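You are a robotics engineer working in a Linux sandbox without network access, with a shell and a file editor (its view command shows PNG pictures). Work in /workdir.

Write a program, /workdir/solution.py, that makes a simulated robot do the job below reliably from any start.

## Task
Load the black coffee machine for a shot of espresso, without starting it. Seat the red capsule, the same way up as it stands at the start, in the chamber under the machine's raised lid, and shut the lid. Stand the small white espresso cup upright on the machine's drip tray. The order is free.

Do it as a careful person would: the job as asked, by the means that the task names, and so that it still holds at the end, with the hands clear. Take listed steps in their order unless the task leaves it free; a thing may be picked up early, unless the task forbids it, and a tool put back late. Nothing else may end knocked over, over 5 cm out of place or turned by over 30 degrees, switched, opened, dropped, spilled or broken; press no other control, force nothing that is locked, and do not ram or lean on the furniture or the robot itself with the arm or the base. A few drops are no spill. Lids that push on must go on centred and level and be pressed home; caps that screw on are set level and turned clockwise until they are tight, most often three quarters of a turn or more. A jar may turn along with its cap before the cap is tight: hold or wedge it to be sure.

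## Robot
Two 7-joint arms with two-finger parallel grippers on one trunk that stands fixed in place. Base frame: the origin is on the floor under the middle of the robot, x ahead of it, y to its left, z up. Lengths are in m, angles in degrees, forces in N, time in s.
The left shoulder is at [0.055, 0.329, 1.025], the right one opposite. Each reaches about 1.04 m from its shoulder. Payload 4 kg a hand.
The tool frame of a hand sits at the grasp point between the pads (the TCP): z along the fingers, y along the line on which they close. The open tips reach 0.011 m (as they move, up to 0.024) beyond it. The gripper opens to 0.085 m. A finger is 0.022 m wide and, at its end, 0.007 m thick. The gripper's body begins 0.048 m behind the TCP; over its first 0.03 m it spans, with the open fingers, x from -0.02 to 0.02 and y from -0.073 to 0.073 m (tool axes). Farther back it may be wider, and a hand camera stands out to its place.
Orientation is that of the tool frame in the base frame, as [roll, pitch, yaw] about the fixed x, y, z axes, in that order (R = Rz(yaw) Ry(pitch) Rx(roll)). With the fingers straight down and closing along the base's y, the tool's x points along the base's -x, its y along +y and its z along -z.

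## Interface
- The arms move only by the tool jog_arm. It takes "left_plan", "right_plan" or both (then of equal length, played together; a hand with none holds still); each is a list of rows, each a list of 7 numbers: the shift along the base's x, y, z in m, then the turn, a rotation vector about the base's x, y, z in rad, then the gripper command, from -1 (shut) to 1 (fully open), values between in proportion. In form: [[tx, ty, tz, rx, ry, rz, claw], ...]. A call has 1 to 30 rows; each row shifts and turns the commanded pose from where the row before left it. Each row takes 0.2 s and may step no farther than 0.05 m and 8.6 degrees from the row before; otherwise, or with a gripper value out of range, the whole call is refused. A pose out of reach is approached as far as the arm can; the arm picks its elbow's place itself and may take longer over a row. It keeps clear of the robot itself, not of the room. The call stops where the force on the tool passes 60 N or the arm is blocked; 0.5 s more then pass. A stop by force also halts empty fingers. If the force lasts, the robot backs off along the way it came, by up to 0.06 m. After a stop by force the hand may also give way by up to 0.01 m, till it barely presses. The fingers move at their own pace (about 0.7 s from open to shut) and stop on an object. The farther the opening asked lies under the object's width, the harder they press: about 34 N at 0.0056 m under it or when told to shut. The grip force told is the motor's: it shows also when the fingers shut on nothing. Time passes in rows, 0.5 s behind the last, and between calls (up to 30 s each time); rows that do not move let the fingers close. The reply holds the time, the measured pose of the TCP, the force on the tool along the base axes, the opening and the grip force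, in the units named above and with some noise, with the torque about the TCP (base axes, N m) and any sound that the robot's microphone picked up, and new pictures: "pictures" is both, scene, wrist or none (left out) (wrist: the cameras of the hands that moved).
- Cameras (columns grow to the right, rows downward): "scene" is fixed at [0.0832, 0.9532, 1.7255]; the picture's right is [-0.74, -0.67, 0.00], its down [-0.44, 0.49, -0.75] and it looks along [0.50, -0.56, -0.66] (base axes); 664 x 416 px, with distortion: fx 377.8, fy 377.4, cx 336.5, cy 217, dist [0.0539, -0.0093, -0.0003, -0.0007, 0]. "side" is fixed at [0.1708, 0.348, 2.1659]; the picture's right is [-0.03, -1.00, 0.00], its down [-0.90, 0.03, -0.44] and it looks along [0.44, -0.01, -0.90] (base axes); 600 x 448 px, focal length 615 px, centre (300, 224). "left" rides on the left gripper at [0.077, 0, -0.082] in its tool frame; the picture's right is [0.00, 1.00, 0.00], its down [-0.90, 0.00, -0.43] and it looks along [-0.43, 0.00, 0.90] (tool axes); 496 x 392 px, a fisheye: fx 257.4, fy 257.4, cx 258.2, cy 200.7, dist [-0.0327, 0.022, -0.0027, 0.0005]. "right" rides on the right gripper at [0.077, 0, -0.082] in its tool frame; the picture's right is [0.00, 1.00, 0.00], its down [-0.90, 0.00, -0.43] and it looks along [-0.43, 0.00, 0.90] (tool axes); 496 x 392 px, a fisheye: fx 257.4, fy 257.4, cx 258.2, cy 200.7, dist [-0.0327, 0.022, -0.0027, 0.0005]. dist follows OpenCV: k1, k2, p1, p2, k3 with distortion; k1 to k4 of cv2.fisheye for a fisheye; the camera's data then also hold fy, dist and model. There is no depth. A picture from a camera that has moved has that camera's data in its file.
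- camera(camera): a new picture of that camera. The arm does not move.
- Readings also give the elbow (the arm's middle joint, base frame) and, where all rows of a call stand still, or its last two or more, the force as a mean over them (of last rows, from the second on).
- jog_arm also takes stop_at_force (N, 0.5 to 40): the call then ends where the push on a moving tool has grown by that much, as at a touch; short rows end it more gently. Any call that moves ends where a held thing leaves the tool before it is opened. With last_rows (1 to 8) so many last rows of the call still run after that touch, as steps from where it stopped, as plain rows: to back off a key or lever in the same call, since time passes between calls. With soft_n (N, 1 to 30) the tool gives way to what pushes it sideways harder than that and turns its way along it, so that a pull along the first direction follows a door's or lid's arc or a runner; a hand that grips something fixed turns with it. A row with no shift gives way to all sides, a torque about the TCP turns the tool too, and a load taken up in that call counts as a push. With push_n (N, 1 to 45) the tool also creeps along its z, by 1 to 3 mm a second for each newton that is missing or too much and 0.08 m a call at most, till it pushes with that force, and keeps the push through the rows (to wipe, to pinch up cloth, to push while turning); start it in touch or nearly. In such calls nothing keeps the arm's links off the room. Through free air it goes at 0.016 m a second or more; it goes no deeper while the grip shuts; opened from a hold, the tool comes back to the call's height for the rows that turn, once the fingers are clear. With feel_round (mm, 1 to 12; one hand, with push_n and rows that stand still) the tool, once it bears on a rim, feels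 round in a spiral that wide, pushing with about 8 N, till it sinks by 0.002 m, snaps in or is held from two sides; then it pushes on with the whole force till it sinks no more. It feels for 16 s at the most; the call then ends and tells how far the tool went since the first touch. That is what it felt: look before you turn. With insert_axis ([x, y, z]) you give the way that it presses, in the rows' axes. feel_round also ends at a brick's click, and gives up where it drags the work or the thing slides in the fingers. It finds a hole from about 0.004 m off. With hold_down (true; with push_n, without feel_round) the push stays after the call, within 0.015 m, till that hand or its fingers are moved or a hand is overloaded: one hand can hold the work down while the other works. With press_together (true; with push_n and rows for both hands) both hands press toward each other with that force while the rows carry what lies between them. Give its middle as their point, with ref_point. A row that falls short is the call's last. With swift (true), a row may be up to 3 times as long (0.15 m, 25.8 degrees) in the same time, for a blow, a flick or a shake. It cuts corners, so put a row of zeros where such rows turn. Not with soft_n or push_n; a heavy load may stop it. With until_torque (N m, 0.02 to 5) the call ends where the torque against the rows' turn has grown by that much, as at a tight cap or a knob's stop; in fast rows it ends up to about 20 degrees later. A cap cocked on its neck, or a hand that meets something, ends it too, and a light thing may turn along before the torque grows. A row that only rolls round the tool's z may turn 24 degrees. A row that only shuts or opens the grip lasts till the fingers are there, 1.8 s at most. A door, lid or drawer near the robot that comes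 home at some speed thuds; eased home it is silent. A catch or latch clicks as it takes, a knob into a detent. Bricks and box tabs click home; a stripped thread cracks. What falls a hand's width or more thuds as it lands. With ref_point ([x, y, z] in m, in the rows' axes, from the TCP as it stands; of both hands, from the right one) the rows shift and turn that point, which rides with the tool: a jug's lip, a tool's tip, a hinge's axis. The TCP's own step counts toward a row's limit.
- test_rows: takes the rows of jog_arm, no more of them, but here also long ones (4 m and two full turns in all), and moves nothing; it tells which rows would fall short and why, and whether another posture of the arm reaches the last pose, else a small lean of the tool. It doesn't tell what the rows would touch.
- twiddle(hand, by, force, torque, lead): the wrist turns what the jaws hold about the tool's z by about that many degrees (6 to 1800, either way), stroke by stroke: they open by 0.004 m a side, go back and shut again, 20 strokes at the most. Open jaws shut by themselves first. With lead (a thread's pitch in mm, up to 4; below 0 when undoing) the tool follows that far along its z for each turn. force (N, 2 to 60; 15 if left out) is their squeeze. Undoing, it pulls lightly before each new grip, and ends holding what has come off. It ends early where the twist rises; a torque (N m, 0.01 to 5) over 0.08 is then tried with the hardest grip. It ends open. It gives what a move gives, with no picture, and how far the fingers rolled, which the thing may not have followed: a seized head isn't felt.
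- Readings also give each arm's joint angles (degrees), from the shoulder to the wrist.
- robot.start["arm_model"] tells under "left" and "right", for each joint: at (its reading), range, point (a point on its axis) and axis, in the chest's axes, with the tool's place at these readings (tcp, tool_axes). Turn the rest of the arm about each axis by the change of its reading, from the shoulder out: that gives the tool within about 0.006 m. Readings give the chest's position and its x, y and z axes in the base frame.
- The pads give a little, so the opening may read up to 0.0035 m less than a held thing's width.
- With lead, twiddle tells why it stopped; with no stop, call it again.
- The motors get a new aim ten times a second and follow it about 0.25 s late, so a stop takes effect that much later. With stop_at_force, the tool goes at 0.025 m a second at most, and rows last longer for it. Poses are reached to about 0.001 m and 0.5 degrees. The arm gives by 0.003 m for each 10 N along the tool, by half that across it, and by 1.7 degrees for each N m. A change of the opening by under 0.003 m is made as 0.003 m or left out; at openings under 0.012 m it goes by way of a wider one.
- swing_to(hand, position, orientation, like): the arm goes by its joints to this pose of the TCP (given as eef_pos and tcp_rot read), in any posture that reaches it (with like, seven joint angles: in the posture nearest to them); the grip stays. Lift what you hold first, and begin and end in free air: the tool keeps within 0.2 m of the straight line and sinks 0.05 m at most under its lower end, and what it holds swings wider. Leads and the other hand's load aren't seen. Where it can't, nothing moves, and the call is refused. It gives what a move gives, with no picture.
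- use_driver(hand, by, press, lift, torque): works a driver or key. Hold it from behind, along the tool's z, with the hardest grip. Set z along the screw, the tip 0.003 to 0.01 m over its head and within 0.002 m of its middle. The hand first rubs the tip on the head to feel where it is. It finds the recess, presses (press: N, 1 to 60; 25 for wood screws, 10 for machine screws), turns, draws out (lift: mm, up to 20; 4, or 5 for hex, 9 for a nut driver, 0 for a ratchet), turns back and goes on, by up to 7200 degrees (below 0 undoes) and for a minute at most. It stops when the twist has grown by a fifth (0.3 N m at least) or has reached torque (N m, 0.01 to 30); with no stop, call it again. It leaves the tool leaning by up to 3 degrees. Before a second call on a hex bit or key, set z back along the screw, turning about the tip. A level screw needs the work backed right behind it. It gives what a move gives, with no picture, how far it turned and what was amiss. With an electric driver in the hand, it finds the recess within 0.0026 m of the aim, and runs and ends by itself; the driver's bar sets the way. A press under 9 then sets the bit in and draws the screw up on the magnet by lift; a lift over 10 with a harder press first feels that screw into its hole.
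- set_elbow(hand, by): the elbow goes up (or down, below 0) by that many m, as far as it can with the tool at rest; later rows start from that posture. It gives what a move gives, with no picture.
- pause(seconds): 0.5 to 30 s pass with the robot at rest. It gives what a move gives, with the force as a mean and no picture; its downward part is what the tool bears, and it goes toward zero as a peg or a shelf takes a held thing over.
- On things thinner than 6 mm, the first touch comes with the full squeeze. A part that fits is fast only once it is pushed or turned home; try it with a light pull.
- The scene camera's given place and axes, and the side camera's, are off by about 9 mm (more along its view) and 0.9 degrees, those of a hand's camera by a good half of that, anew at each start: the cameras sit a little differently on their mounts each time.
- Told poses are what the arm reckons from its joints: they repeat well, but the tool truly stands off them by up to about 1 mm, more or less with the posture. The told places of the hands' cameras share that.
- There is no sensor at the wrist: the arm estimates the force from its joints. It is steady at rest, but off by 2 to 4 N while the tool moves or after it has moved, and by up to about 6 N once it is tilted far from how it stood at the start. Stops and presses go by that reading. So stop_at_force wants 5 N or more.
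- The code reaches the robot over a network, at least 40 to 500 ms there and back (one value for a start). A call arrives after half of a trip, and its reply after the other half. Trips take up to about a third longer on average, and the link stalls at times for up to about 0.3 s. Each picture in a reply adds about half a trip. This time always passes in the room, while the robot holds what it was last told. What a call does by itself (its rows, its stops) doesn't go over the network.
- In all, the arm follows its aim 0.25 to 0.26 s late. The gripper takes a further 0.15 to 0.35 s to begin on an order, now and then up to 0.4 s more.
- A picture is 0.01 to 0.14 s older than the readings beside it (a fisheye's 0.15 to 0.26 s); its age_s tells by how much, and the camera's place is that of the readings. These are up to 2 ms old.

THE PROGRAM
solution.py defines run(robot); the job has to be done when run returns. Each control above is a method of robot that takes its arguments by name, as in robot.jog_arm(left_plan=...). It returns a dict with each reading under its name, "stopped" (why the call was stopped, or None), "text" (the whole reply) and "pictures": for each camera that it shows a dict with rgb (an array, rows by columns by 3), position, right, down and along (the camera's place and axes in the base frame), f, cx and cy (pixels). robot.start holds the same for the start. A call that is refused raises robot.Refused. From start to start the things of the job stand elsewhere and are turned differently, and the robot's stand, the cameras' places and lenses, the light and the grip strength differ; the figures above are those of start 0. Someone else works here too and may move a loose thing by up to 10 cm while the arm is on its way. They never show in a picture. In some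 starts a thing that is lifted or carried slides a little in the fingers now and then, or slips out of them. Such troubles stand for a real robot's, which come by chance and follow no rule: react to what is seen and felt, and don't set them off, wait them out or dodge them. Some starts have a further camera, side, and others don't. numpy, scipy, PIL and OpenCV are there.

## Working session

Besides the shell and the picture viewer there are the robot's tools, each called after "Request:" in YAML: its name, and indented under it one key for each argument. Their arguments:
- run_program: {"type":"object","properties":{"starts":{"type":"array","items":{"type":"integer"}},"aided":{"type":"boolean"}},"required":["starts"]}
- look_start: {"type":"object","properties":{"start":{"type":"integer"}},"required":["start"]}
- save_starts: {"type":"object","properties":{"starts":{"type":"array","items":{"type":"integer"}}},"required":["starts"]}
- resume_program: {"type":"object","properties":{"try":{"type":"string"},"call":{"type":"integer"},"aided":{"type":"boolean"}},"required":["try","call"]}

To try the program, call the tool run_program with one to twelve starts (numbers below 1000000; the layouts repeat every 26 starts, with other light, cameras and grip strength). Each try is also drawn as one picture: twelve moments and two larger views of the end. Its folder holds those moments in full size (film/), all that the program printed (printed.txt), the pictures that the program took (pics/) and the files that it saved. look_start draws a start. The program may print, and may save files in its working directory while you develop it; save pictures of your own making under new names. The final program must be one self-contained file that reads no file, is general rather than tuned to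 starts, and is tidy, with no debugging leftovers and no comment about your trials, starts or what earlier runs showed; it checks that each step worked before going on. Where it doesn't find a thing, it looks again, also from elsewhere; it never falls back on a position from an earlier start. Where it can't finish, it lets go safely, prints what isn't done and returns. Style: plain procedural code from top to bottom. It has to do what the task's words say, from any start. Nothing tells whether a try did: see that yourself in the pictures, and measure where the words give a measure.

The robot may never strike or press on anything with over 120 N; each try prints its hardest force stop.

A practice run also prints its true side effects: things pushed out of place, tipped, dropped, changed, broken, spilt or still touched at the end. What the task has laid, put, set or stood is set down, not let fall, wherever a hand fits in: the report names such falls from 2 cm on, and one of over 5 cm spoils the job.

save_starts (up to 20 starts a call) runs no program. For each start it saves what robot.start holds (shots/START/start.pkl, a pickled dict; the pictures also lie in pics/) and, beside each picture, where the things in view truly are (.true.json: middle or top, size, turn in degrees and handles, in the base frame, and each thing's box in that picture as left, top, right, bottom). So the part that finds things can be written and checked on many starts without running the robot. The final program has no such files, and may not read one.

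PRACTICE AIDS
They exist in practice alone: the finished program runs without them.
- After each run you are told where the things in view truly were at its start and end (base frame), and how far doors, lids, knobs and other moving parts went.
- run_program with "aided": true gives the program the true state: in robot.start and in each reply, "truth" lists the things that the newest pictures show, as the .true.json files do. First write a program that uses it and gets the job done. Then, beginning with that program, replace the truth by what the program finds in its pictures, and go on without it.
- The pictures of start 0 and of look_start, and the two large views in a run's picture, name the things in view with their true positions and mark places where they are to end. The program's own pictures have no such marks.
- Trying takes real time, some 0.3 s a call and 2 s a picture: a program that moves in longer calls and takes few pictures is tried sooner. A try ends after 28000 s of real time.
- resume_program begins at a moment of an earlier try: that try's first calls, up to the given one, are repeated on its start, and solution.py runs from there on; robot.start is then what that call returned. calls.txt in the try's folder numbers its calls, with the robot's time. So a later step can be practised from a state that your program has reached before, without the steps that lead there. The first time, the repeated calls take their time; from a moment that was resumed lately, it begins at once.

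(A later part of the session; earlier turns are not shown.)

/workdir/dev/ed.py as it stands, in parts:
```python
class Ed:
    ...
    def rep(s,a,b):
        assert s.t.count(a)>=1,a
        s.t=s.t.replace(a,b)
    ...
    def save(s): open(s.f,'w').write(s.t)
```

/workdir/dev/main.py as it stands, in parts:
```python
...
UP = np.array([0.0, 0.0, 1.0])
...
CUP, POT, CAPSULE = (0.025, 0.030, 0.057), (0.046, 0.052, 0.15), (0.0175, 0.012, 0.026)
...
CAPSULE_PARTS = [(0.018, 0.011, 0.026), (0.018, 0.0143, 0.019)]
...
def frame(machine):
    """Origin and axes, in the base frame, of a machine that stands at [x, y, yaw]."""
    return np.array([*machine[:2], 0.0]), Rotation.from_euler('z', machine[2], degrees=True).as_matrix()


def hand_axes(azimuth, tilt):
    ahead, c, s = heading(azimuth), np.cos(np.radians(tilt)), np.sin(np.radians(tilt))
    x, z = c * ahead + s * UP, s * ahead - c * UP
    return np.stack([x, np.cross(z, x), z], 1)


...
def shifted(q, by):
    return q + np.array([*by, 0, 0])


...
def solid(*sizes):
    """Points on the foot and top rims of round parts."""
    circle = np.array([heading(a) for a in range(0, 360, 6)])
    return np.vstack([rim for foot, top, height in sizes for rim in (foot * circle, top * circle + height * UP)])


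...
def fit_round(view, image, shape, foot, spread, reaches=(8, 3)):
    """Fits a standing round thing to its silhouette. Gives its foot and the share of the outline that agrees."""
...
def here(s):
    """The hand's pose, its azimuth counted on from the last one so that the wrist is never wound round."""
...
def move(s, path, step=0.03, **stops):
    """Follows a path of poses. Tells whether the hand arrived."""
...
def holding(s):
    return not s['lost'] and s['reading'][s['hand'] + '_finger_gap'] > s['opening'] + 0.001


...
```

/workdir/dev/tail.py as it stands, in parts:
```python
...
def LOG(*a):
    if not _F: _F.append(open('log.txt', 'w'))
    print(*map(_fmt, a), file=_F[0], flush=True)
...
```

```bash
cd /workdir; sed -n 330,680p dev/main.py
```

```text
    LOG('cup', foot, agree)
    if agree < 0.55:
        return None
    unmoved = last and np.linalg.norm(foot - last['place']) < 0.006
    return dict(place=foot, lean=0, azimuth=handle_azimuth(view, foot, last['azimuth'] if unmoved else None))


def leaning_capsule(lean, azimuth):
    """Points of a capsule that rests on a level surface, its top leaning toward an azimuth, its middle over the origin."""
    points = solid(*CAPSULE_PARTS) - CAPSULE[2] / 2 * UP
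    points = Rotation.from_rotvec(np.radians(lean) * heading(azimuth + 90)).apply(points)
    return points - points[:, 2].min() * UP


def red_blob(view, spots):
    """Outline of the red patch that covers the most spots, or None."""
    labels = cv2.connectedComponents((view['red'] > 0.5).astype(np.uint8))[1]
    pixels = project(view, spots)
    counts = np.bincount(map_coordinates(labels, [pixels[:, 1], pixels[:, 0]], order=0), minlength=2)[1:]
    if counts.max() < 8:
        return None
    return cv2.convexHull(np.argwhere(labels == counts.argmax() + 1)[:, ::-1].astype(np.float32))


def centroid(polygon):
    m = cv2.moments(polygon)
    return np.array([m['m10'], m['m01']]) / (m['m00'] + 1e-9)


def overlap(a, b):
    common = cv2.intersectConvexConvex(a, b)[0]
    return common / (cv2.contourArea(a) + cv2.contourArea(b) - common + 1e-9)


def find_capsule(view, last=None):
    """The red capsule with how far and which way it leans, or None. In doubt it stands, unless just seen fallen over."""
    spots = standing_spots(0.004)
    blob = red_blob(view, spots + 0.013 * UP)
    if blob is None:
        return None
    middle = centroid(blob)
    near = spots[np.linalg.norm(project(view, spots + 0.013 * UP) - middle, axis=1).argmin()]
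    slope = np.stack([project(view, near + d) - project(view, near) for d in 0.001 * np.eye(3)[:2]], 1) / 0.001
    fallen = last['lean'] if last and np.linalg.norm(last['place'] - near) < 0.015 else 0
    bonus, fits = {fallen: 0.1 if fallen else 0.04}, []
    for lean, azimuth in [(0, 0), (180, 0)] + [(LYING, a) for a in range(-180, 180, 10)]:
        points, place = leaning_capsule(lean, azimuth), near
        for _ in range(3):
            place = place + [*np.linalg.solve(slope, middle - centroid(hull(view, points + place))), 0]
        fits.append((overlap(blob, hull(view, points + place)) + bonus.get(lean, 0), place, lean, azimuth))
    best = max(fits, key=lambda fit: fit[0])
    LOG('capsule', best, [round(f[0], 2) for f in fits[:2]], max(f[0] for f in fits[2:]))
    return dict(place=best[1], lean=best[2], azimuth=best[3]) if best[0] > 0.65 else None


def capsule_seated(view):
    """Whether the red in the chamber's mouth is that of a capsule which stands on the chamber's floor."""
    across = np.linspace(-MOUTH, MOUTH, 21)
    blob = red_blob(view, lattice(across, across, [HEAD_TOP]))
    if blob is None:
        return False
    mouth = hull(view, lattice([-MOUTH, MOUTH], [-MOUTH, MOUTH], [HEAD_TOP]))
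    play = np.linspace(-0.004, 0.004, 9)
    shown = [cv2.intersectConvexConvex(mouth, hull(view, solid(CAPSULE) + foot))[1] for foot in lattice(play, play, [CHAMBER_FLOOR])]
    best = max(overlap(blob, part) for part in shown if part is not None)
    LOG('seated', best)
    return best > 0.7


def find_neighbours(view):
    """The pot and the other capsule as posts to keep clear of: x, y, radius, top."""
    posts = []
    for kind, size, step in (('white', POT, 0.005), ('teal', CAPSULE, 0.003)):
        spots = standing_spots(step)
        score = round_score(view, kind, size, spots)
        LOG(kind, spots[score.argmax()], score.max())
        if score.max() > 0.1:
            posts.append((*spots[score.argmax(), :2], max(size[:2]) + 0.002, COUNTER + size[2]))
    return posts


# ---------------------------------------------------------------- moving

def tool(s):
    """Place and axes of the working hand in the base frame."""
    reading, hand = s['reading'], s['hand']
    return np.array(reading[hand + '_eef_pos']), Rotation.from_euler('xyz', reading[hand + '_tcp_rot'], degrees=True).as_matrix()


def here(s):
    """The hand's pose, its azimuth counted on from the last one so that the wrist is never wound round."""
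    (origin, turn), (point, axes) = frame(s['machine']), tool(s)
    last = s['azimuth'][s['hand']]
    azimuth = last + wrap(np.degrees(np.arctan2(axes[0, 1], -axes[1, 1])) - last)
    tilt = np.degrees(np.arctan2(axes[:, 2] @ heading(azimuth), -axes[2, 2]))
    return pose(turn.T @ (point - origin), azimuth - s['machine'][2], tilt)


def between(path, step, angle):
    poses = []
    for a, b in zip(path, path[1:]):
        count = int(max(np.linalg.norm((b - a)[:3]) / step, np.linalg.norm((b - a)[3:]) / angle)) + 1
        poses += list(np.linspace(a, b, count + 1)[1:])
    return poses


def rows_along(s, path, step, angle):
    (origin, turn), (point, axes) = frame(s['machine']), tool(s)
    rows = []
    for q in between([here(s), *path], step, angle):
        next_point, next_axes = origin + turn @ q[:3], turn @ hand_axes(*q[3:])
        rows.append([*(next_point - point), *Rotation.from_matrix(next_axes @ axes.T).as_rotvec()])
        point, axes = next_point, next_axes
    return rows


def plan_argument(s, rows):
    return {s['hand'] + '_plan': [[float(x) for x in (*row, s['opening'] / 0.0425 - 1)] for row in rows]}


def jog(s, rows, **stops):
    s['reading'] = s['robot'].jog_arm(**plan_argument(s, rows), **stops)
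    s['azimuth'][s['hand']] = here(s)[3] + s['machine'][2]
    s['click'] |= 'heard: click' in s['reading']['text']
    s['lost'] |= 'left the tool' in s['reading']['text']
    return not s['reading']['stopped']


def move(s, path, step=0.03, **stops):
    """Follows a path of poses. Tells whether the hand arrived."""
    rows = rows_along(s, path, step, 6) + ([] if stops else [np.zeros(6)])
    if not all(jog(s, rows[i:i + 26], **stops) for i in range(0, len(rows), 26)):
        return False
    error = here(s) - path[-1]
    return np.linalg.norm(error[:3]) < 0.005 and np.linalg.norm(error[3:]) < 3


def reachable(s, path):
    rows = rows_along(s, path, 0.4, 60)
    return len(rows) <= 30 and 'fall short' not in s['robot'].test_rows(**plan_argument(s, rows))['text']


def grip(s, opening):
    if opening != s['opening']:
        s['opening'] = opening
        jog(s, np.zeros((3, 6)))
    s['lost'] = False


def holding(s):
    return not s['lost'] and s['reading'][s['hand'] + '_finger_gap'] > s['opening'] + 0.001


def set_down(s, goal):
    """Lowers what is held till it touches. Tells whether that was at the goal's height."""
    for force in (5, 9):
        move(s, [shifted(goal, -0.005 * UP)], 0.002, stop_at_force=force)
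        if here(s)[2] < goal[2] + 0.003:
            return True
    return False


def look(s):
    return placed(prepare(s['robot'].camera(camera=s['hand'])['pictures'][s['hand']]), s['machine'], s['mount'])


def hand_balls(opening):
    """Balls in the tool's frame that cover the fingers, the gripper, its camera and the wrist."""
    y = opening / 2
    side = np.array([[0, y + .003, .008, .009], [0, y + .003, -.008, .009], [0, y + .012, -.026, .015], [0, y + .012, -.045, .018],
                     [0, .048, -.066, .02], [0, .017, -.068, .02], [.065, .024, -.154, .023]])
    middle = [[-.043, 0, -.091, .017], [-.043, 0, -.104, .017], [.082, 0, -.094, .019], [0, 0, -.125, .04]]
    return np.vstack([side, side * [1, -1, 1, 1], middle, lattice([0], [0], np.arange(-.16, -.33, -.03), [.046])])


def posts(s, without=None):
    """Everything known to stand on the counter: x, y, radius, top."""
    known = list(s['neighbours'])
    if s['cup'] and without != 'cup':
        foot = s['cup']['place']
        known += [(*foot[:2], CUP[1], foot[2] + CUP[2]), (*(foot + 0.05 * heading(s['cup']['azimuth']))[:2], 0.017, foot[2] + 0.05)]
    if s['capsule'] and without != 'capsule':
        known.append((*s['capsule']['place'][:2], 0.021, s['capsule']['place'][2] + (0.036 if s['capsule']['lean'] else CAPSULE[2])))
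    return known


def clearance(path, balls, standing):
    centres = np.vstack([q[:3] + balls[:, :3] @ hand_axes(*q[3:]).T for q in path])
    outside = np.maximum(KEEP_OUT[:, ::2] - centres[:, None], centres[:, None] - KEEP_OUT[:, 1::2])
    room = np.linalg.norm(np.maximum(outside, 0), axis=2).min(1)
    for x, y, radius, top in standing:
        outside = [np.hypot(centres[:, 0] - x, centres[:, 1] - y) - radius, centres[:, 2] - top]
        room = np.minimum(room, np.linalg.norm(np.maximum(outside, 0), axis=0))
    return (room - np.tile(balls[:, 3], len(path))).min()


def route(a, b, balls, standing):
    """A clear way from pose a to pose b: straight, or else drawn back from the machine and higher. Or None."""
    ways = [[]]
    for back, rise in ((0, 0), (0, .02), (-.17, 0), (-.17, .02), (-.22, 0), (-.22, .02), (0, .06), (-.22, .06), (-.28, 0), (-.3, .15)):
        over = [np.r_[q[:2], max(a[2], b[2]) + rise, q[3:]] for q in (a, b)]
        drawn = [np.r_[min(q[0], back), q[1:]] for q in over]
        ways += [[over[0], *drawn, over[1]], [np.r_[drawn[0][0], a[1:]], *drawn, over[1]]]
    margin = min(0.015, clearance([a, b], balls, standing) - 0.001)
    for way in ways:
        way = [q for q, before in zip([*way, b], [a, *way]) if np.abs(q - before).max() > 1e-6] or [b]
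        if clearance(between([a, *way], 0.015, 8), balls, standing) > margin:
            return way
    return None


def travel(s, goal):
    """Takes the empty hand to a pose high in free air, changing the arm's posture if that is needed."""
    way = route(here(s), goal, hand_balls(s['opening']), posts(s))
    if way is None:
        return False
    if move(s, way):
        return True
    if s['reading']['stopped'] or here(s)[0] > -0.2 or here(s)[2] < 1.15:
        return False
    origin, turn = frame(s['machine'])
    try:
        s['reading'] = s['robot'].swing_to(hand=s['hand'], position=(origin + turn @ goal[:3]).tolist(),
                                           orientation=Rotation.from_matrix(turn @ hand_axes(*goal[3:])).as_euler('xyz', degrees=True).tolist())
    except s['robot'].Refused:
        return False
    s['azimuth'][s['hand']] = goal[3] + s['machine'][2]
    return not s['reading']['stopped']


def reach_azimuth(s, point):
    """The direction from the working arm's shoulder to a point."""
    origin, turn = frame(s['machine'])
    start = s['robot'].start
    way = point - turn.T @ (np.add(start['arm_model'][s['hand']]['point'][1], start['chest position']) - origin)
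    return np.degrees(np.arctan2(way[1], way[0]))


# ---------------------------------------------------------------- step 1: the machine

def raise_hand(s, hand, machine):
    """Makes a hand the working one and turns its camera to the front, after sending the other one back."""
    if s['hand'] not in (None, hand):
        origin, turn = frame(s['machine'])
        rest = turn.T @ (s['robot'].start[s['hand'] + '_eef_pos'] - origin)
        move(s, [pose([*rest[:2], 1.21], here(s)[3], 0)])
    s.update(hand=hand, machine=np.array(machine, float), mount=np.zeros(6))
    s['front'] = 0.45 * reach_azimuth(s, np.zeros(3))
    q = here(s)
    return move(s, [pose([*q[:2], 1.2], (q[3] + s['front']) / 2, q[4]), pose([*q[:2], 1.21], s['front'], q[4])])


def measure_machine(s, guess):
    """Looks at the machine with the nearer hand, and fits its place and the camera's mount together."""
    if not (raise_hand(s, 'left' if guess[1] > 0 else 'right', guess) and travel(s, pose([-0.3, 0, 1.22], s['front'], 55))):
        return False
    view = look(s)
    s['machine'], score = search_machine(view, guess, [0.11, 0.11, 16])
    LOG('confirm', s['machine'], score)
    if score < 0.1:
        return False
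    jobs = []
    for turn in (-15, 10, None):
        point, axes = tool(s)
        in_tool = dict(view, position=axes.T @ (view['position'] - point), **{k: axes.T @ view[k] for k in ('right', 'down', 'along')})
        jobs += [(view, 'mouth'), (view, 'tray'), (in_tool, 'left pad'), (in_tool, 'right pad')]
        fit, agree = fit_edges(jobs, np.r_[s['machine'], np.zeros(6)], np.r_[0.05, 0.05, 20, MOUNT_SPREAD], 18)
        LOG('machine', fit, agree, len(jobs))
        if agree < 15 * len(jobs):
            return False
        s['machine'], s['mount'] = fit[:3], fit[3:]
        s['front'] = 0.45 * reach_azimuth(s, np.zeros(3))
        if turn is not None:
            if not move(s, [pose(1.19 * UP - 0.12 * heading(s['front'] + turn), s['front'] + turn, 60)]):
                return False
            view = look(s)
    return True


def find_machine(s):
    """Takes a first guess from a fixed camera or, failing that, from a raised hand's."""
    robot = s['robot']
    for camera in ('scene', 'side', 'left', 'right'):
        if camera not in robot.start['pictures']:
            continue
        if camera in ('left', 'right'):
            raise_hand(s, camera, [0, 0, 0])
            move(s, [pose([0.38, 0.3 if camera == 'left' else -0.3, 1.25], 0, 55)])
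        guess, score = search_machine(prepare(robot.camera(camera=camera)['pictures'][camera]), [0.72, 0, 0], [0.42, 0.9, 80])
        LOG('guess', camera, guess, score)
        if score > 0.12 and measure_machine(s, guess):
            return True
    return False


# ---------------------------------------------------------------- picking up

def look_for(s, name):
    return (find_cup if name == 'cup' else find_capsule)(look(s), s[name])


def survey(s, name):
    """Looks over the counter, from further places if the thing wanted doesn't show."""
    grip(s, OPENING['cup'])
    for i, (x, y, turn, tilt) in enumerate(((-.36, -.06, 0, 45), (-.33, .14, 0, 35), (-.33, -.24, 0, 35), (-.22, .14, -20, 45), (-.22, -.26, 10, 45))):
        if not travel(s, pose([x, y, 1.21], s['front'] + turn, tilt)):
            continue
        if i == 0:
            view = look(s)
            s.update(neighbours=find_neighbours(view), cup=find_cup(view, s['cup']), capsule=find_capsule(view))
        else:
            s[name] = look_for(s, name)
        if s[name]:
            return True
    return False


def first_workable(s, name, options):
    """The best of the (cost, grasp, ending, last) options whose whole way is clear and within reach, or None."""
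    thing, others, rated = s[name], posts(s, name), []
    for cost, grasp, ending, last in options:
        hover = shifted(grasp, 0.05 * UP - 0.02 * np.sin(np.radians(grasp[4])) * heading(grasp[3]))
        room = clearance([grasp, hover], hand_balls(OPENING[name]), others)
        if room > 0.003:
            rated.append((cost + abs(grasp[3] - 0.6 * reach_azimuth(s, grasp[:3])) + 2000 * max(0, 0.02 - room), grasp, hover, ending, last))
    for _, grasp, hover, ending, last in sorted(rated, key=lambda option: option[0])[:40]:
        parts = [(0.03 * UP, 0.031), (0.028 * UP + 0.045 * heading(thing['azimuth']), 0.023)] if name == 'cup' else [(0.014 * UP, 0.018)]
        load = [[*((thing['place'] + part - grasp[:3]) @ hand_axes(*grasp[3:])), radius] for part, radius in parts]
        balls, lifted = np.vstack([hand_balls(SQUEEZE[name] + 0.006), load]), shifted(grasp, 0.04 * UP)
        way, carry = route(here(s), hover, hand_balls(OPENING[name]), posts(s)), route(lifted, ending[0], balls, others)
        if way and carry and clearance(ending[:1], balls, others) > 0.003 and reachable(s, [*way, grasp, lifted, *carry, *ending[1:]]):
            return dict(way=way, hover=hover, grasp=grasp, lifted=lifted, carry=carry + ending[1:-1], goal=ending[-1], last=last, balls=balls)
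    return None


def free_spots(s, name):
    """A few open places on the counter in front of the machine."""
    spots = lattice([-0.21, -0.16], [0.06, 0.11, -0.18], [COUNTER])
    return [p for p in spots if all(np.hypot(p[0] - x, p[1] - y) > radius + 0.07 for x, y, radius, _ in posts(s, name))][:3]


def changed(before, after):
    return (np.linalg.norm(after['place'] - before['place']) > 0.006 or after['lean'] != before['lean']
            or abs(wrap(after['azimuth'] - before['azimuth'])) > (21 if after['lean'] else 9))


def pick_up(s, name, plan):
    """Grips and lifts a thing, looking again on the way in case it has been moved. Gives the plan followed, or None."""
    grip(s, OPENING[name])
    for _ in range(5):
        job, before = plan(s), s[name]
```

```bash
cd /workdir; sed -n 680,1000p dev/main.py; cat dev/build.sh dev/tail.py dev/ed.py
```

```text
        job, before = plan(s), s[name]
        LOG('plan', name, before, job and (job['grasp'], job['goal'], job['last']))
        if job is None or not move(s, job['way']):
            return None
        s[name] = look_for(s, name)
        if s[name] is None:
            return None
        if changed(before, s[name]):
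            continue
        job['grasp'] = shifted(job['grasp'], s[name]['place'] - before['place'])
        arrived = move(s, [job['grasp']], 0.005, stop_at_force=9)
        seen = look_for(s, name)
        if arrived and seen and np.linalg.norm(seen['place'] - s[name]['place']) < 0.004:
            grip(s, SQUEEZE[name])
            if holding(s) and move(s, [job['lifted']], 0.01) and holding(s):
                s[name] = None
                return job
            let_go(s, name, job)
            return None
        move(s, [job['hover']], 0.012)
        s[name] = seen or look_for(s, name)
        if s[name] is None:
            return None
    return None


def let_go(s, name, job):
    """Stands what is still in the hand back where it was taken from, and opens."""
    if not holding(s):
        print(f'The {name} is not in the hand; looking for it again.')
        return
    move(s, route(here(s), job['lifted'], job['balls'], posts(s, name)) or [*job['carry'][::-1], job['lifted']], 0.02)
    release(s, name, job['grasp'])


def release(s, name, goal):
    set_down(s, goal)
    grip(s, OPENING[name])
    move(s, [shifted(here(s), 0.05 * UP)], 0.012)


def bring(s, name, plan, finish):
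    """One try at taking a thing to its place, or to a spot from which it can be taken there."""
    job = pick_up(s, name, plan)
    if job is None:
        return False
    if not (move(s, job['carry'], 0.018) and holding(s)):
        let_go(s, name, job)
    elif job['last']:
        return finish(s, job)
    else:
        release(s, name, job['goal'])
    return False


# ---------------------------------------------------------------- step 2: the capsule

def capsule_grasp(foot, azimuth):
    """The fingertips reach far down the cone, leaving free only the part that is to enter the mouth."""
    return tip_pose(foot + 0.002 * heading(azimuth) + 0.0092 * UP, azimuth, CAPSULE_TILT)


def plan_capsule(s):
    """A standing capsule goes to the chamber. One that has fallen over is first righted, and one that is hemmed in moved into the open."""
    place, lean, towards = (s['capsule'][key] for key in ('place', 'lean', 'azimuth'))
    flange = place + leaning_capsule(lean, towards)[:60].mean(0)
    axis = np.cos(np.radians(lean)) * UP + np.sin(np.radians(lean)) * heading(towards)
    direct, holds = [], []
    if lean == 0:
        goal = capsule_grasp((HEAD_TOP - 0.009) * UP, s['front'])
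        ending = [shifted(goal, way) for way in ([-0.13, 0.04, -0.165], [-0.12, 0.04, 0.02], [-0.05, 0, 0.023], [0, 0, 0])]
        direct = [(0, capsule_grasp(place, azimuth), ending, True) for azimuth in range(-90, 91, 10)]

    # A hold: a point on the capsule's axis, where it lies on the pads, the hand's azimuth, its tilt before and after.
    edge, tip, face = [-0.011, 0, 0.013], [0, 0, 0.023], [0, 0, 0.015]
    if lean == LYING:
        for turn in (-360, 0, 360):
            holds += [(0.008, edge, towards + turn, *tilts) for tilts in ((-10, 63), (5, 63), (25, 25))]
            holds += [(0.009, tip, towards + turn + 180, *tilts) for tilts in ((60, -10), (64, 6))]
            holds += [(0.013, face, towards + turn + side, tilt, tilt) for side in (-90, 90) for tilt in (0, 30, 57)]
    for azimuth in range(-90, 91, 30):
        if lean == 0:
            holds += [(0.009, tip, azimuth, tilt, tilt) for tilt in (0, 20)]
        elif lean != LYING:
            holds += [(0, face, azimuth, *tilts) for tilts in ((60, 8), (8, 63))]
    staged = []
    for spot in free_spots(s, 'capsule'):
        for along, on_pads, azimuth, tilt, final_tilt in holds:
            point = flange + along * axis
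            height = point[2] - place[2] if tilt == final_tilt else 0.018
            grasp = pose(point - hand_axes(azimuth, tilt) @ on_pads, azimuth, tilt)
            goal = pose(spot + height * UP - hand_axes(s['front'], final_tilt) @ on_pads, s['front'], final_tilt)
            if abs(azimuth) < (250 if tilt <= 0 else 100):
                staged.append((300 * (tilt == final_tilt), grasp, [shifted(goal, 0.05 * UP), shifted(goal, 0.01 * UP), goal], False))
    return first_workable(s, 'capsule', direct) or first_workable(s, 'capsule', staged)


def held_capsule(s, view):
    """The capsule's foot as seen from the TCP, or None if it no longer sits well in the fingers."""
    q = here(s)
    expected = q[:3] - capsule_grasp(np.zeros(3), q[3])[:3]
    foot, agree = fit_round(view, view['redness'], solid(*CAPSULE_PARTS), expected, [0.005, 0.003, 1e-5], (12, 4, 3))
    LOG('held capsule', foot - expected, agree)
    return foot - q[:3] if holding(s) and agree > 0.3 and np.linalg.norm(foot - expected) < 0.007 else None


def lower_into_chamber(s, goal):
    """Centres the capsule over the mouth by sight and lowers it till the fingertips are just over the head."""
    view = look(s)
    fit, agree = fit_edges([(view, 'mouth')], np.r_[s['machine'], s['mount']], np.r_[0.005, 0.005, 1e-3, np.full(6, 1e-6)], 8)
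    LOG('mouth', fit[:3] - s['machine'], agree)
    if agree >= 20:
        s['machine'] = fit[:3]
    offset = held_capsule(s, placed(view, s['machine'], s['mount']))
    for nudge in ([0, 0], [0, 0], [0.002, 0], [-0.002, 0], [0, 0.002], [0, -0.002]):
        if offset is None or not move(s, [np.r_[-offset[:2], goal[2] + 0.021, goal[3:]]], 0.01):
            return False
        offset = held_capsule(s, look(s))
        if offset is None:
            return False
        aim = np.r_[nudge - offset[:2], goal[2:]]
        move(s, [shifted(aim, 0.017 * UP), aim], 0.002, stop_at_force=6)
        if here(s)[2] < goal[2] + 0.003:
            return holding(s)
    return False


def seat_capsule(s, job):
    """From in front of the chamber: puts the capsule in, lets go and checks."""
    before = here(s)
    if not lower_into_chamber(s, job['goal']):
        move(s, [np.r_[here(s)[:2], before[2:]], *job['carry'][:-4:-1]], 0.015)
        let_go(s, 'capsule', job)
        return False
    grip(s, 0.045)
    move(s, [shifted(here(s), 0.015 * UP), shifted(before, -0.02 * heading(before[3]))], 0.012)
    return capsule_seated(look(s))


def capsule_in_chamber(s):
    """Looks into the chamber from two sides."""
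    for turn in (-15, 10):
        if travel(s, pose(1.19 * UP - 0.1 * heading(s['front'] + turn), s['front'] + turn, 57)) and capsule_seated(look(s)):
            return True
    return False


def load_capsule(s):
    for _ in range(5):
        if not survey(s, 'capsule'):
            return capsule_in_chamber(s)
        if bring(s, 'capsule', plan_capsule, seat_capsule):
            return True
    return False


# ---------------------------------------------------------------- step 3: the cup

def cup_grasp(foot, azimuth, tilt):
    return pose(foot - 0.003 * heading(azimuth) + 0.055 * UP, azimuth, tilt)


def cup_goal(handle):
    """Under the spout, or as near to it as the handle allows."""
    return np.array([min(-0.01, 0.037 - 0.068 * np.cos(np.radians(handle))), 0, TRAY_TOP])


def cup_on_tray(cup):
    return bool(cup) and cup['place'][2] > TRAY_TOP - 0.003 and -0.032 < cup['place'][0] < 0.01 and abs(cup['place'][1]) < 0.015


def plan_cup(s):
    """The fingers go round the body with the handle before or behind them. A steep grip serves to move the cup into the open."""
    foot, handle = s['cup']['place'], s['cup']['azimuth']
    direct, staged = [], []
    for twist in (-45, -35, -20, -10, 10, 20, 35, 45, 150, 160, 170, 180, -170, -160, -150):
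        azimuth = wrap(handle - twist)
        entry = float(np.clip(np.sign(twist) * 48 - twist, -12, 12)) if abs(twist) < 90 else 0.0
        goal = cup_grasp(cup_goal(entry + twist), entry, CUP_TILT)
        if abs(azimuth) < 100:
            direct.append((60 * (abs(twist) < 30), cup_grasp(foot, azimuth, CUP_TILT), [shifted(goal, [-0.11, 0, 0.015]), goal], True))
        for spot in free_spots(s, 'cup') if abs(twist) < 90 and abs(azimuth) < 130 else []:
            goal = cup_grasp(spot, np.sign(twist) * 40 - twist, 25)
            staged.append((0, cup_grasp(foot, azimuth, 25), [shifted(goal, 0.04 * UP), shifted(goal, 0.01 * UP), goal], False))
    return first_workable(s, 'cup', direct) or first_workable(s, 'cup', staged)


def stand_cup(s, job):
    """From in front of the tray: sees how the cup sits in the fingers, stands it on the tray and checks."""
    view, before, azimuth = look(s), here(s), job['goal'][3]
    expected = before[:3] - cup_grasp(np.zeros(3), azimuth, CUP_TILT)[:3]
    foot, agree = fit_round(view, view['blue'], solid(CUP), expected, [0.01, 0.01, 0.01], (16, 6, 3))
    LOG('held cup', foot - expected, agree)
    goal = shifted(job['goal'], expected - foot)
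    if not (agree > 0.35 and np.linalg.norm(foot - expected) < 0.015 and move(s, [shifted(goal, [-0.09, 0, 0.014]), shifted(goal, 0.012 * UP)], 0.005, stop_at_force=10)
            and holding(s) and set_down(s, goal)):
        move(s, [before], 0.012)
        let_go(s, 'cup', job)
        return False
    grip(s, 0.078)
    move(s, [shifted(here(s), 0.012 * UP - 0.03 * heading(azimuth)), shifted(before, 0.03 * UP)], 0.012)
    s['cup'] = find_cup(look(s))
    return cup_on_tray(s['cup'])


def place_cup(s):
    for _ in range(4):
        if not survey(s, 'cup'):
            return False
        if cup_on_tray(s['cup']) or bring(s, 'cup', plan_cup, stand_cup):
            return True
    return False


# ---------------------------------------------------------------- step 4: the lid

def lid_pose(s, angle):
    """The shut fingertips on the lid's tab, with the lid at an angle."""
    return tip_pose(HINGE + 0.109 * np.array([-np.cos(np.radians(angle)), 0, np.sin(np.radians(angle))]), s['front'], LID_TILT)


def feel_lid(s):
    """Touches the tab from above. Gives how far it stands over its height when latched."""
    latched = shifted(lid_pose(s, 0), (SHUT_TAB_TOP - HINGE[2]) * UP)
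    move(s, [shifted(latched, 0.014 * UP)], 0.005, stop_at_force=12)
    move(s, [shifted(latched, -0.015 * UP)], 0.002, stop_at_force=8)
    LOG('lid', here(s)[2] - latched[2], s['click'])
    return here(s)[2] - latched[2]


def press_lid(s):
    """Presses ever harder till the catch clicks, then takes the whole push back."""
    pushes = 0
    while pushes < 18 and not s['click'] and s['reading'][s['hand'] + '_ft_force'][2] < 51:
        pushes += 1
        if not jog(s, [[0, 0, -0.002, 0, 0, 0]] * 2 + [np.zeros(6)] * 2):
            pushes = 0
            break
    jog(s, [[0, 0, 0.004, 0, 0, 0]] * (pushes + 3) + [np.zeros(6)])


def shut_lid(s):
    grip(s, 0)
    above = [tip_pose([x, 0, 1.275], s['front'], LID_TILT) for x in (-0.07, 0.034)]
    arc = [lid_pose(s, angle) for angle in range(75, 9, -5)]
    if not (move(s, above[:1], 0.02) and move(s, above[1:], 0.015)):
        return False
    s['click'] = False
    move(s, arc, 0.007)
    height = feel_lid(s)
    for _ in range(3):
        if height > 0.009 or (height < 0.002 and s['click']):
            break
        clicked, s['click'] = s['click'], False
        press_lid(s)
        s['click'] |= clicked
        height = feel_lid(s)
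    move(s, [shifted(here(s), 0.03 * UP), pose([-0.15, 0, 1.21], s['front'], 60)], 0.015)
    return height < 0.002 or (s['click'] and height < 0.0035)


# ---------------------------------------------------------------- the job

def run(robot):
    wrists = {hand: robot.start['arm_model'][hand] for hand in ('left', 'right')}
    s = dict(robot=robot, reading=robot.start, hand=None, opening=OPENING['cup'], click=False, lost=False,
             neighbours=[], cup=None, capsule=None,
             azimuth={hand: 180 * np.sign(arm['at'][6] * arm['axis'][6][2]) for hand, arm in wrists.items()})
    if not find_machine(s):
        print('Not done: the coffee machine was not found, and nothing was moved.')
        return
    seated = load_capsule(s)
    place_cup(s)
    seated = seated or load_capsule(s)  # The cup may have been in the way.
    shut = seated and shut_lid(s)
    stood = place_cup(s)  # A last look, with the hand drawn back.
    left = [text for done, text in ((stood, 'the cup does not stand on the tray'), (seated, 'the capsule is not seated'),
                                    (shut, 'the lid is not shut')) if not done]
    print('Not done: ' + '; '.join(left) + '.' if left else 'Done: cup on the tray, capsule seated, lid shut.')
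#!/bin/bash
cd /workdir
if [ "$1" = final ]; then grep -v '^ *LOG(' dev/main.py > solution.py; else cat dev/main.py dev/tail.py $@ > solution.py; fi
python3 -m py_compile solution.py && wc -l solution.py


# ---- development logging
import pickle
np.set_printoptions(suppress=True, linewidth=250)
_F = []
def _fmt(x):
    if isinstance(x, np.ndarray): return str(np.round(x, 4).tolist()).replace(' ', '')
    if isinstance(x, (float, np.floating)): return str(round(float(x), 4))
    if isinstance(x, dict): return '{' + ' '.join(f'{k}={_fmt(v)}' for k, v in x.items()) + '}'
    if isinstance(x, (list, tuple)): return '(' + ' '.join(map(_fmt, x)) + ')'
    return str(x)
def LOG(*a):
    if not _F: _F.append(open('log.txt', 'w'))
    print(*map(_fmt, a), file=_F[0], flush=True)
_move, _grip, _look, _reach = move, grip, look, reachable
_pics = []
def move(s, path, *a, **k):
    ok = _move(s, path, *a, **k); r = s['reading']; h = s['hand']
    LOG('  move', ok, np.round(path[-1], 3), 'err', np.round((here(s) - path[-1]) * [1e3, 1e3, 1e3, 1, 1], 1), str(r['stopped'] or '')[15:70], np.array(r[h + '_joint angles']).astype(int), r[h + '_ft_force'], r[h + '_finger_gap'], r['time_s'], r.get('heard') or '')
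    return ok
def grip(s, o):
    _grip(s, o); r = s['reading']; LOG('  grip', o, r[s['hand'] + '_finger_gap'], r[s['hand'] + '_finger_force'], r.get('heard') or '')
def reachable(s, path):
    ok = _reach(s, path)
    if not ok: LOG('  unreachable', path[-1])
    return ok
def look(s):
    import sys
    r = s['robot'].camera(camera=s['hand']); pic = r['pictures'][s['hand']]
    o, M = frame(s['machine']); out = []
    for t in r.get('truth', []):
        if t['name'] in ('coffee capsule', 'espresso cup', 'capsule chamber'):
            p = M.T @ (np.array(t.get('centre', t.get('top'))) - o)
            if t['name'] == 'espresso cup': p = p - .0195 * heading(t['yaw'] - s['machine'][2]) - [0, 0, .029]
            if t['name'] == 'coffee capsule':
                p = p - [0, 0, .013]
                if np.linalg.norm(p[:2] - [-.176, -.06]) < .01: continue
            out.append((t['name'].split()[1], p, round(wrap(t['yaw'] - s['machine'][2])), t.get('tilt')))
    tag = sys._getframe(1).f_code.co_name
    LOG('  look', len(_pics), tag, *out)
    _pics.append(dict(tag=tag, pic=pic, machine=s['machine'], mount=s['mount'], truth=out, here=here(s), hand=s['hand'], reading={k: v for k, v in s['reading'].items() if k not in ('pictures', 'truth')}))
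    return placed(prepare(pic), s['machine'], s['mount'])
_run = run
def run(robot):
    try: _run(robot)
    finally: pickle.dump(_pics, open('pics.pkl', 'wb'))
class Ed:
    def __init__(s,f='/workdir/dev/main.py'): s.f=f; s.t=open(f).read()
    def rep(s,a,b):
        assert s.t.count(a)>=1,a
        s.t=s.t.replace(a,b)
    def block(s,a,b,new):
        i=s.t.index(a);j=s.t.index(b,i+1);s.t=s.t[:i]+new+s.t[j:]
    def save(s): open(s.f,'w').write(s.t)
```

```bash
cd /workdir/dev && cat > /tmp/e1.py <<'EOF'
from ed import Ed
e=Ed()
e.rep("""    foot, agree = fit_round(view, view['redness'], solid(*CAPSULE_PARTS), expected, [0.005, 0.003, 1e-5], (12, 4, 3))
    LOG('held capsule', foot - expected, agree)
    return foot - q[:3] if holding(s) and agree > 0.3 and np.linalg.norm(foot - expected) < 0.007 else None
""","""    foot, agree = fit_round(view, view['redness'], solid(CAPSULE), expected, [0.003, 0.002, 0.008], (12, 4, 3))
    LOG('held capsule', foot - expected, agree)
    return foot - q[:3] if holding(s) and agree > 0.3 and (np.abs(foot - expected) < [0.007, 0.007, 0.016]).all() else None
""")
e.rep("move(s, [shifted(goal, -0.005 * UP)], 0.002, stop_at_force=force)","move(s, [shifted(goal, -0.008 * UP)], 0.002, stop_at_force=force)")
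e.rep("here(s)[0] > -0.2 or","here(s)[0] > -0.28 or")
e.rep('''def reach_azimuth(s, point):
    """The direction from the working arm's shoulder to a point."""
    origin, turn = frame(s['machine'])
    start = s['robot'].start
    way = point - turn.T @ (np.add(start['arm_model'][s['hand']]['point'][1], start['chest position']) - origin)
    return np.degrees(np.arctan2(way[1], way[0]))
''','''def shoulder(s):
    origin, turn = frame(s['machine'])
    start = s['robot'].start
    return turn.T @ (np.add(start['arm_model'][s['hand']]['point'][1], start['chest position']) - origin)


def reach_azimuth(s, point):
    """The direction from the working arm's shoulder to a point."""
    way = point - shoulder(s)
    return np.degrees(np.arctan2(way[1], way[0]))


def awkwardness(s, q):
    """A cost for a pose that turns the hand far from the arm's line, or folds the elbow tightly."""
    wrist = q[:3] - 0.31 * hand_axes(*q[3:])[:, 2]
    return abs(q[3] - 0.6 * reach_azimuth(s, q[:3])) + 3000 * max(0, 0.31 - np.linalg.norm(wrist - shoulder(s)))
''')
e.rep("cost + abs(grasp[3] - 0.6 * reach_azimuth(s, grasp[:3])) + 2000 * max(0, 0.02 - room)","cost + awkwardness(s, hover) + 2000 * max(0, 0.02 - room)")
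e.save()
EOF
PYTHONPATH=. python3 /tmp/e1.py && bash build.sh; cat summ2.py; cat l.sh; cat d.sh; ls /workdir /workdir/tries 2>/dev/null | head -60
```

```text
1015 solution.py
import sys,re,os,glob
for r in sorted(os.listdir('/workdir/runs'))[-int(sys.argv[1]):]:
    L=open(f'/workdir/runs/{r}/log.txt').read().split('\n')
    g=lambda k:[l for l in L if l.startswith(k)]
    f=lambda x:[round(float(v)*1000,1) for v in re.findall(r'-?\d+\.\d+(?:e-\d+)?',x)]
    lid=[(f(l)[0],l.split()[-1][0]) for l in g('lid')]
    print(r,'plans',''.join(l.split()[1][1]+l[-3:-1].replace('ue','+').replace('se','s').replace('on','?') for l in g('plan')),'| cap',[f(l)[:2] for l in g('held capsule')][-1:],'seat',[l.split()[1][:4] for l in g('seated')],'cup',[f(l)[:3] for l in g('held cup')],'lid',lid,'unreach',len(g('  unreach')))
    for l in g('  move False'):
        if 'changed by as' not in l and not re.search(r'err \[[^\]]*\]  \[',l) or re.search(r'err \[[^\]]*\]  \[',l) and max(map(abs,eval(re.search(r'err (\[[^\]]*\])',l)[1])))>5: print('    ',l[7:200])
    for l in L:
        if 'thud' in l: print('    thud:',l[:150])
#!/bin/bash
# l.sh run from to
sed -E 's/ \(chamber[^)]*\)//; s/ \(cup[^)]*\)//; s/err (\[[^]]*\])/e\1/; s/\(left hand\): |\(right hand\): //' /workdir/runs/$1/log.txt | grep -v '^white\|^teal\|^machine\|^confirm\|^guess' | sed -n "${2:-1},${3:-999}p" | cut -c1-${W:-190}
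cd /workdir; for r in $(ls runs | tail -$1); do echo $r; grep '^DROP\|unreach\|^plan\|move False' runs/$r/log.txt | grep -v 'True)$\|DROP seen\|changed by' | sed -E 's/(\.[0-9]{3})[0-9]/\1/g; s/place=|lean=|azimuth=//g; s/from \[.*\] ->/->/' | cut -c1-135| uniq -w 13 ; done
/workdir:
__pycache__
dev
pics
runs
shots
solution.py
start0
```

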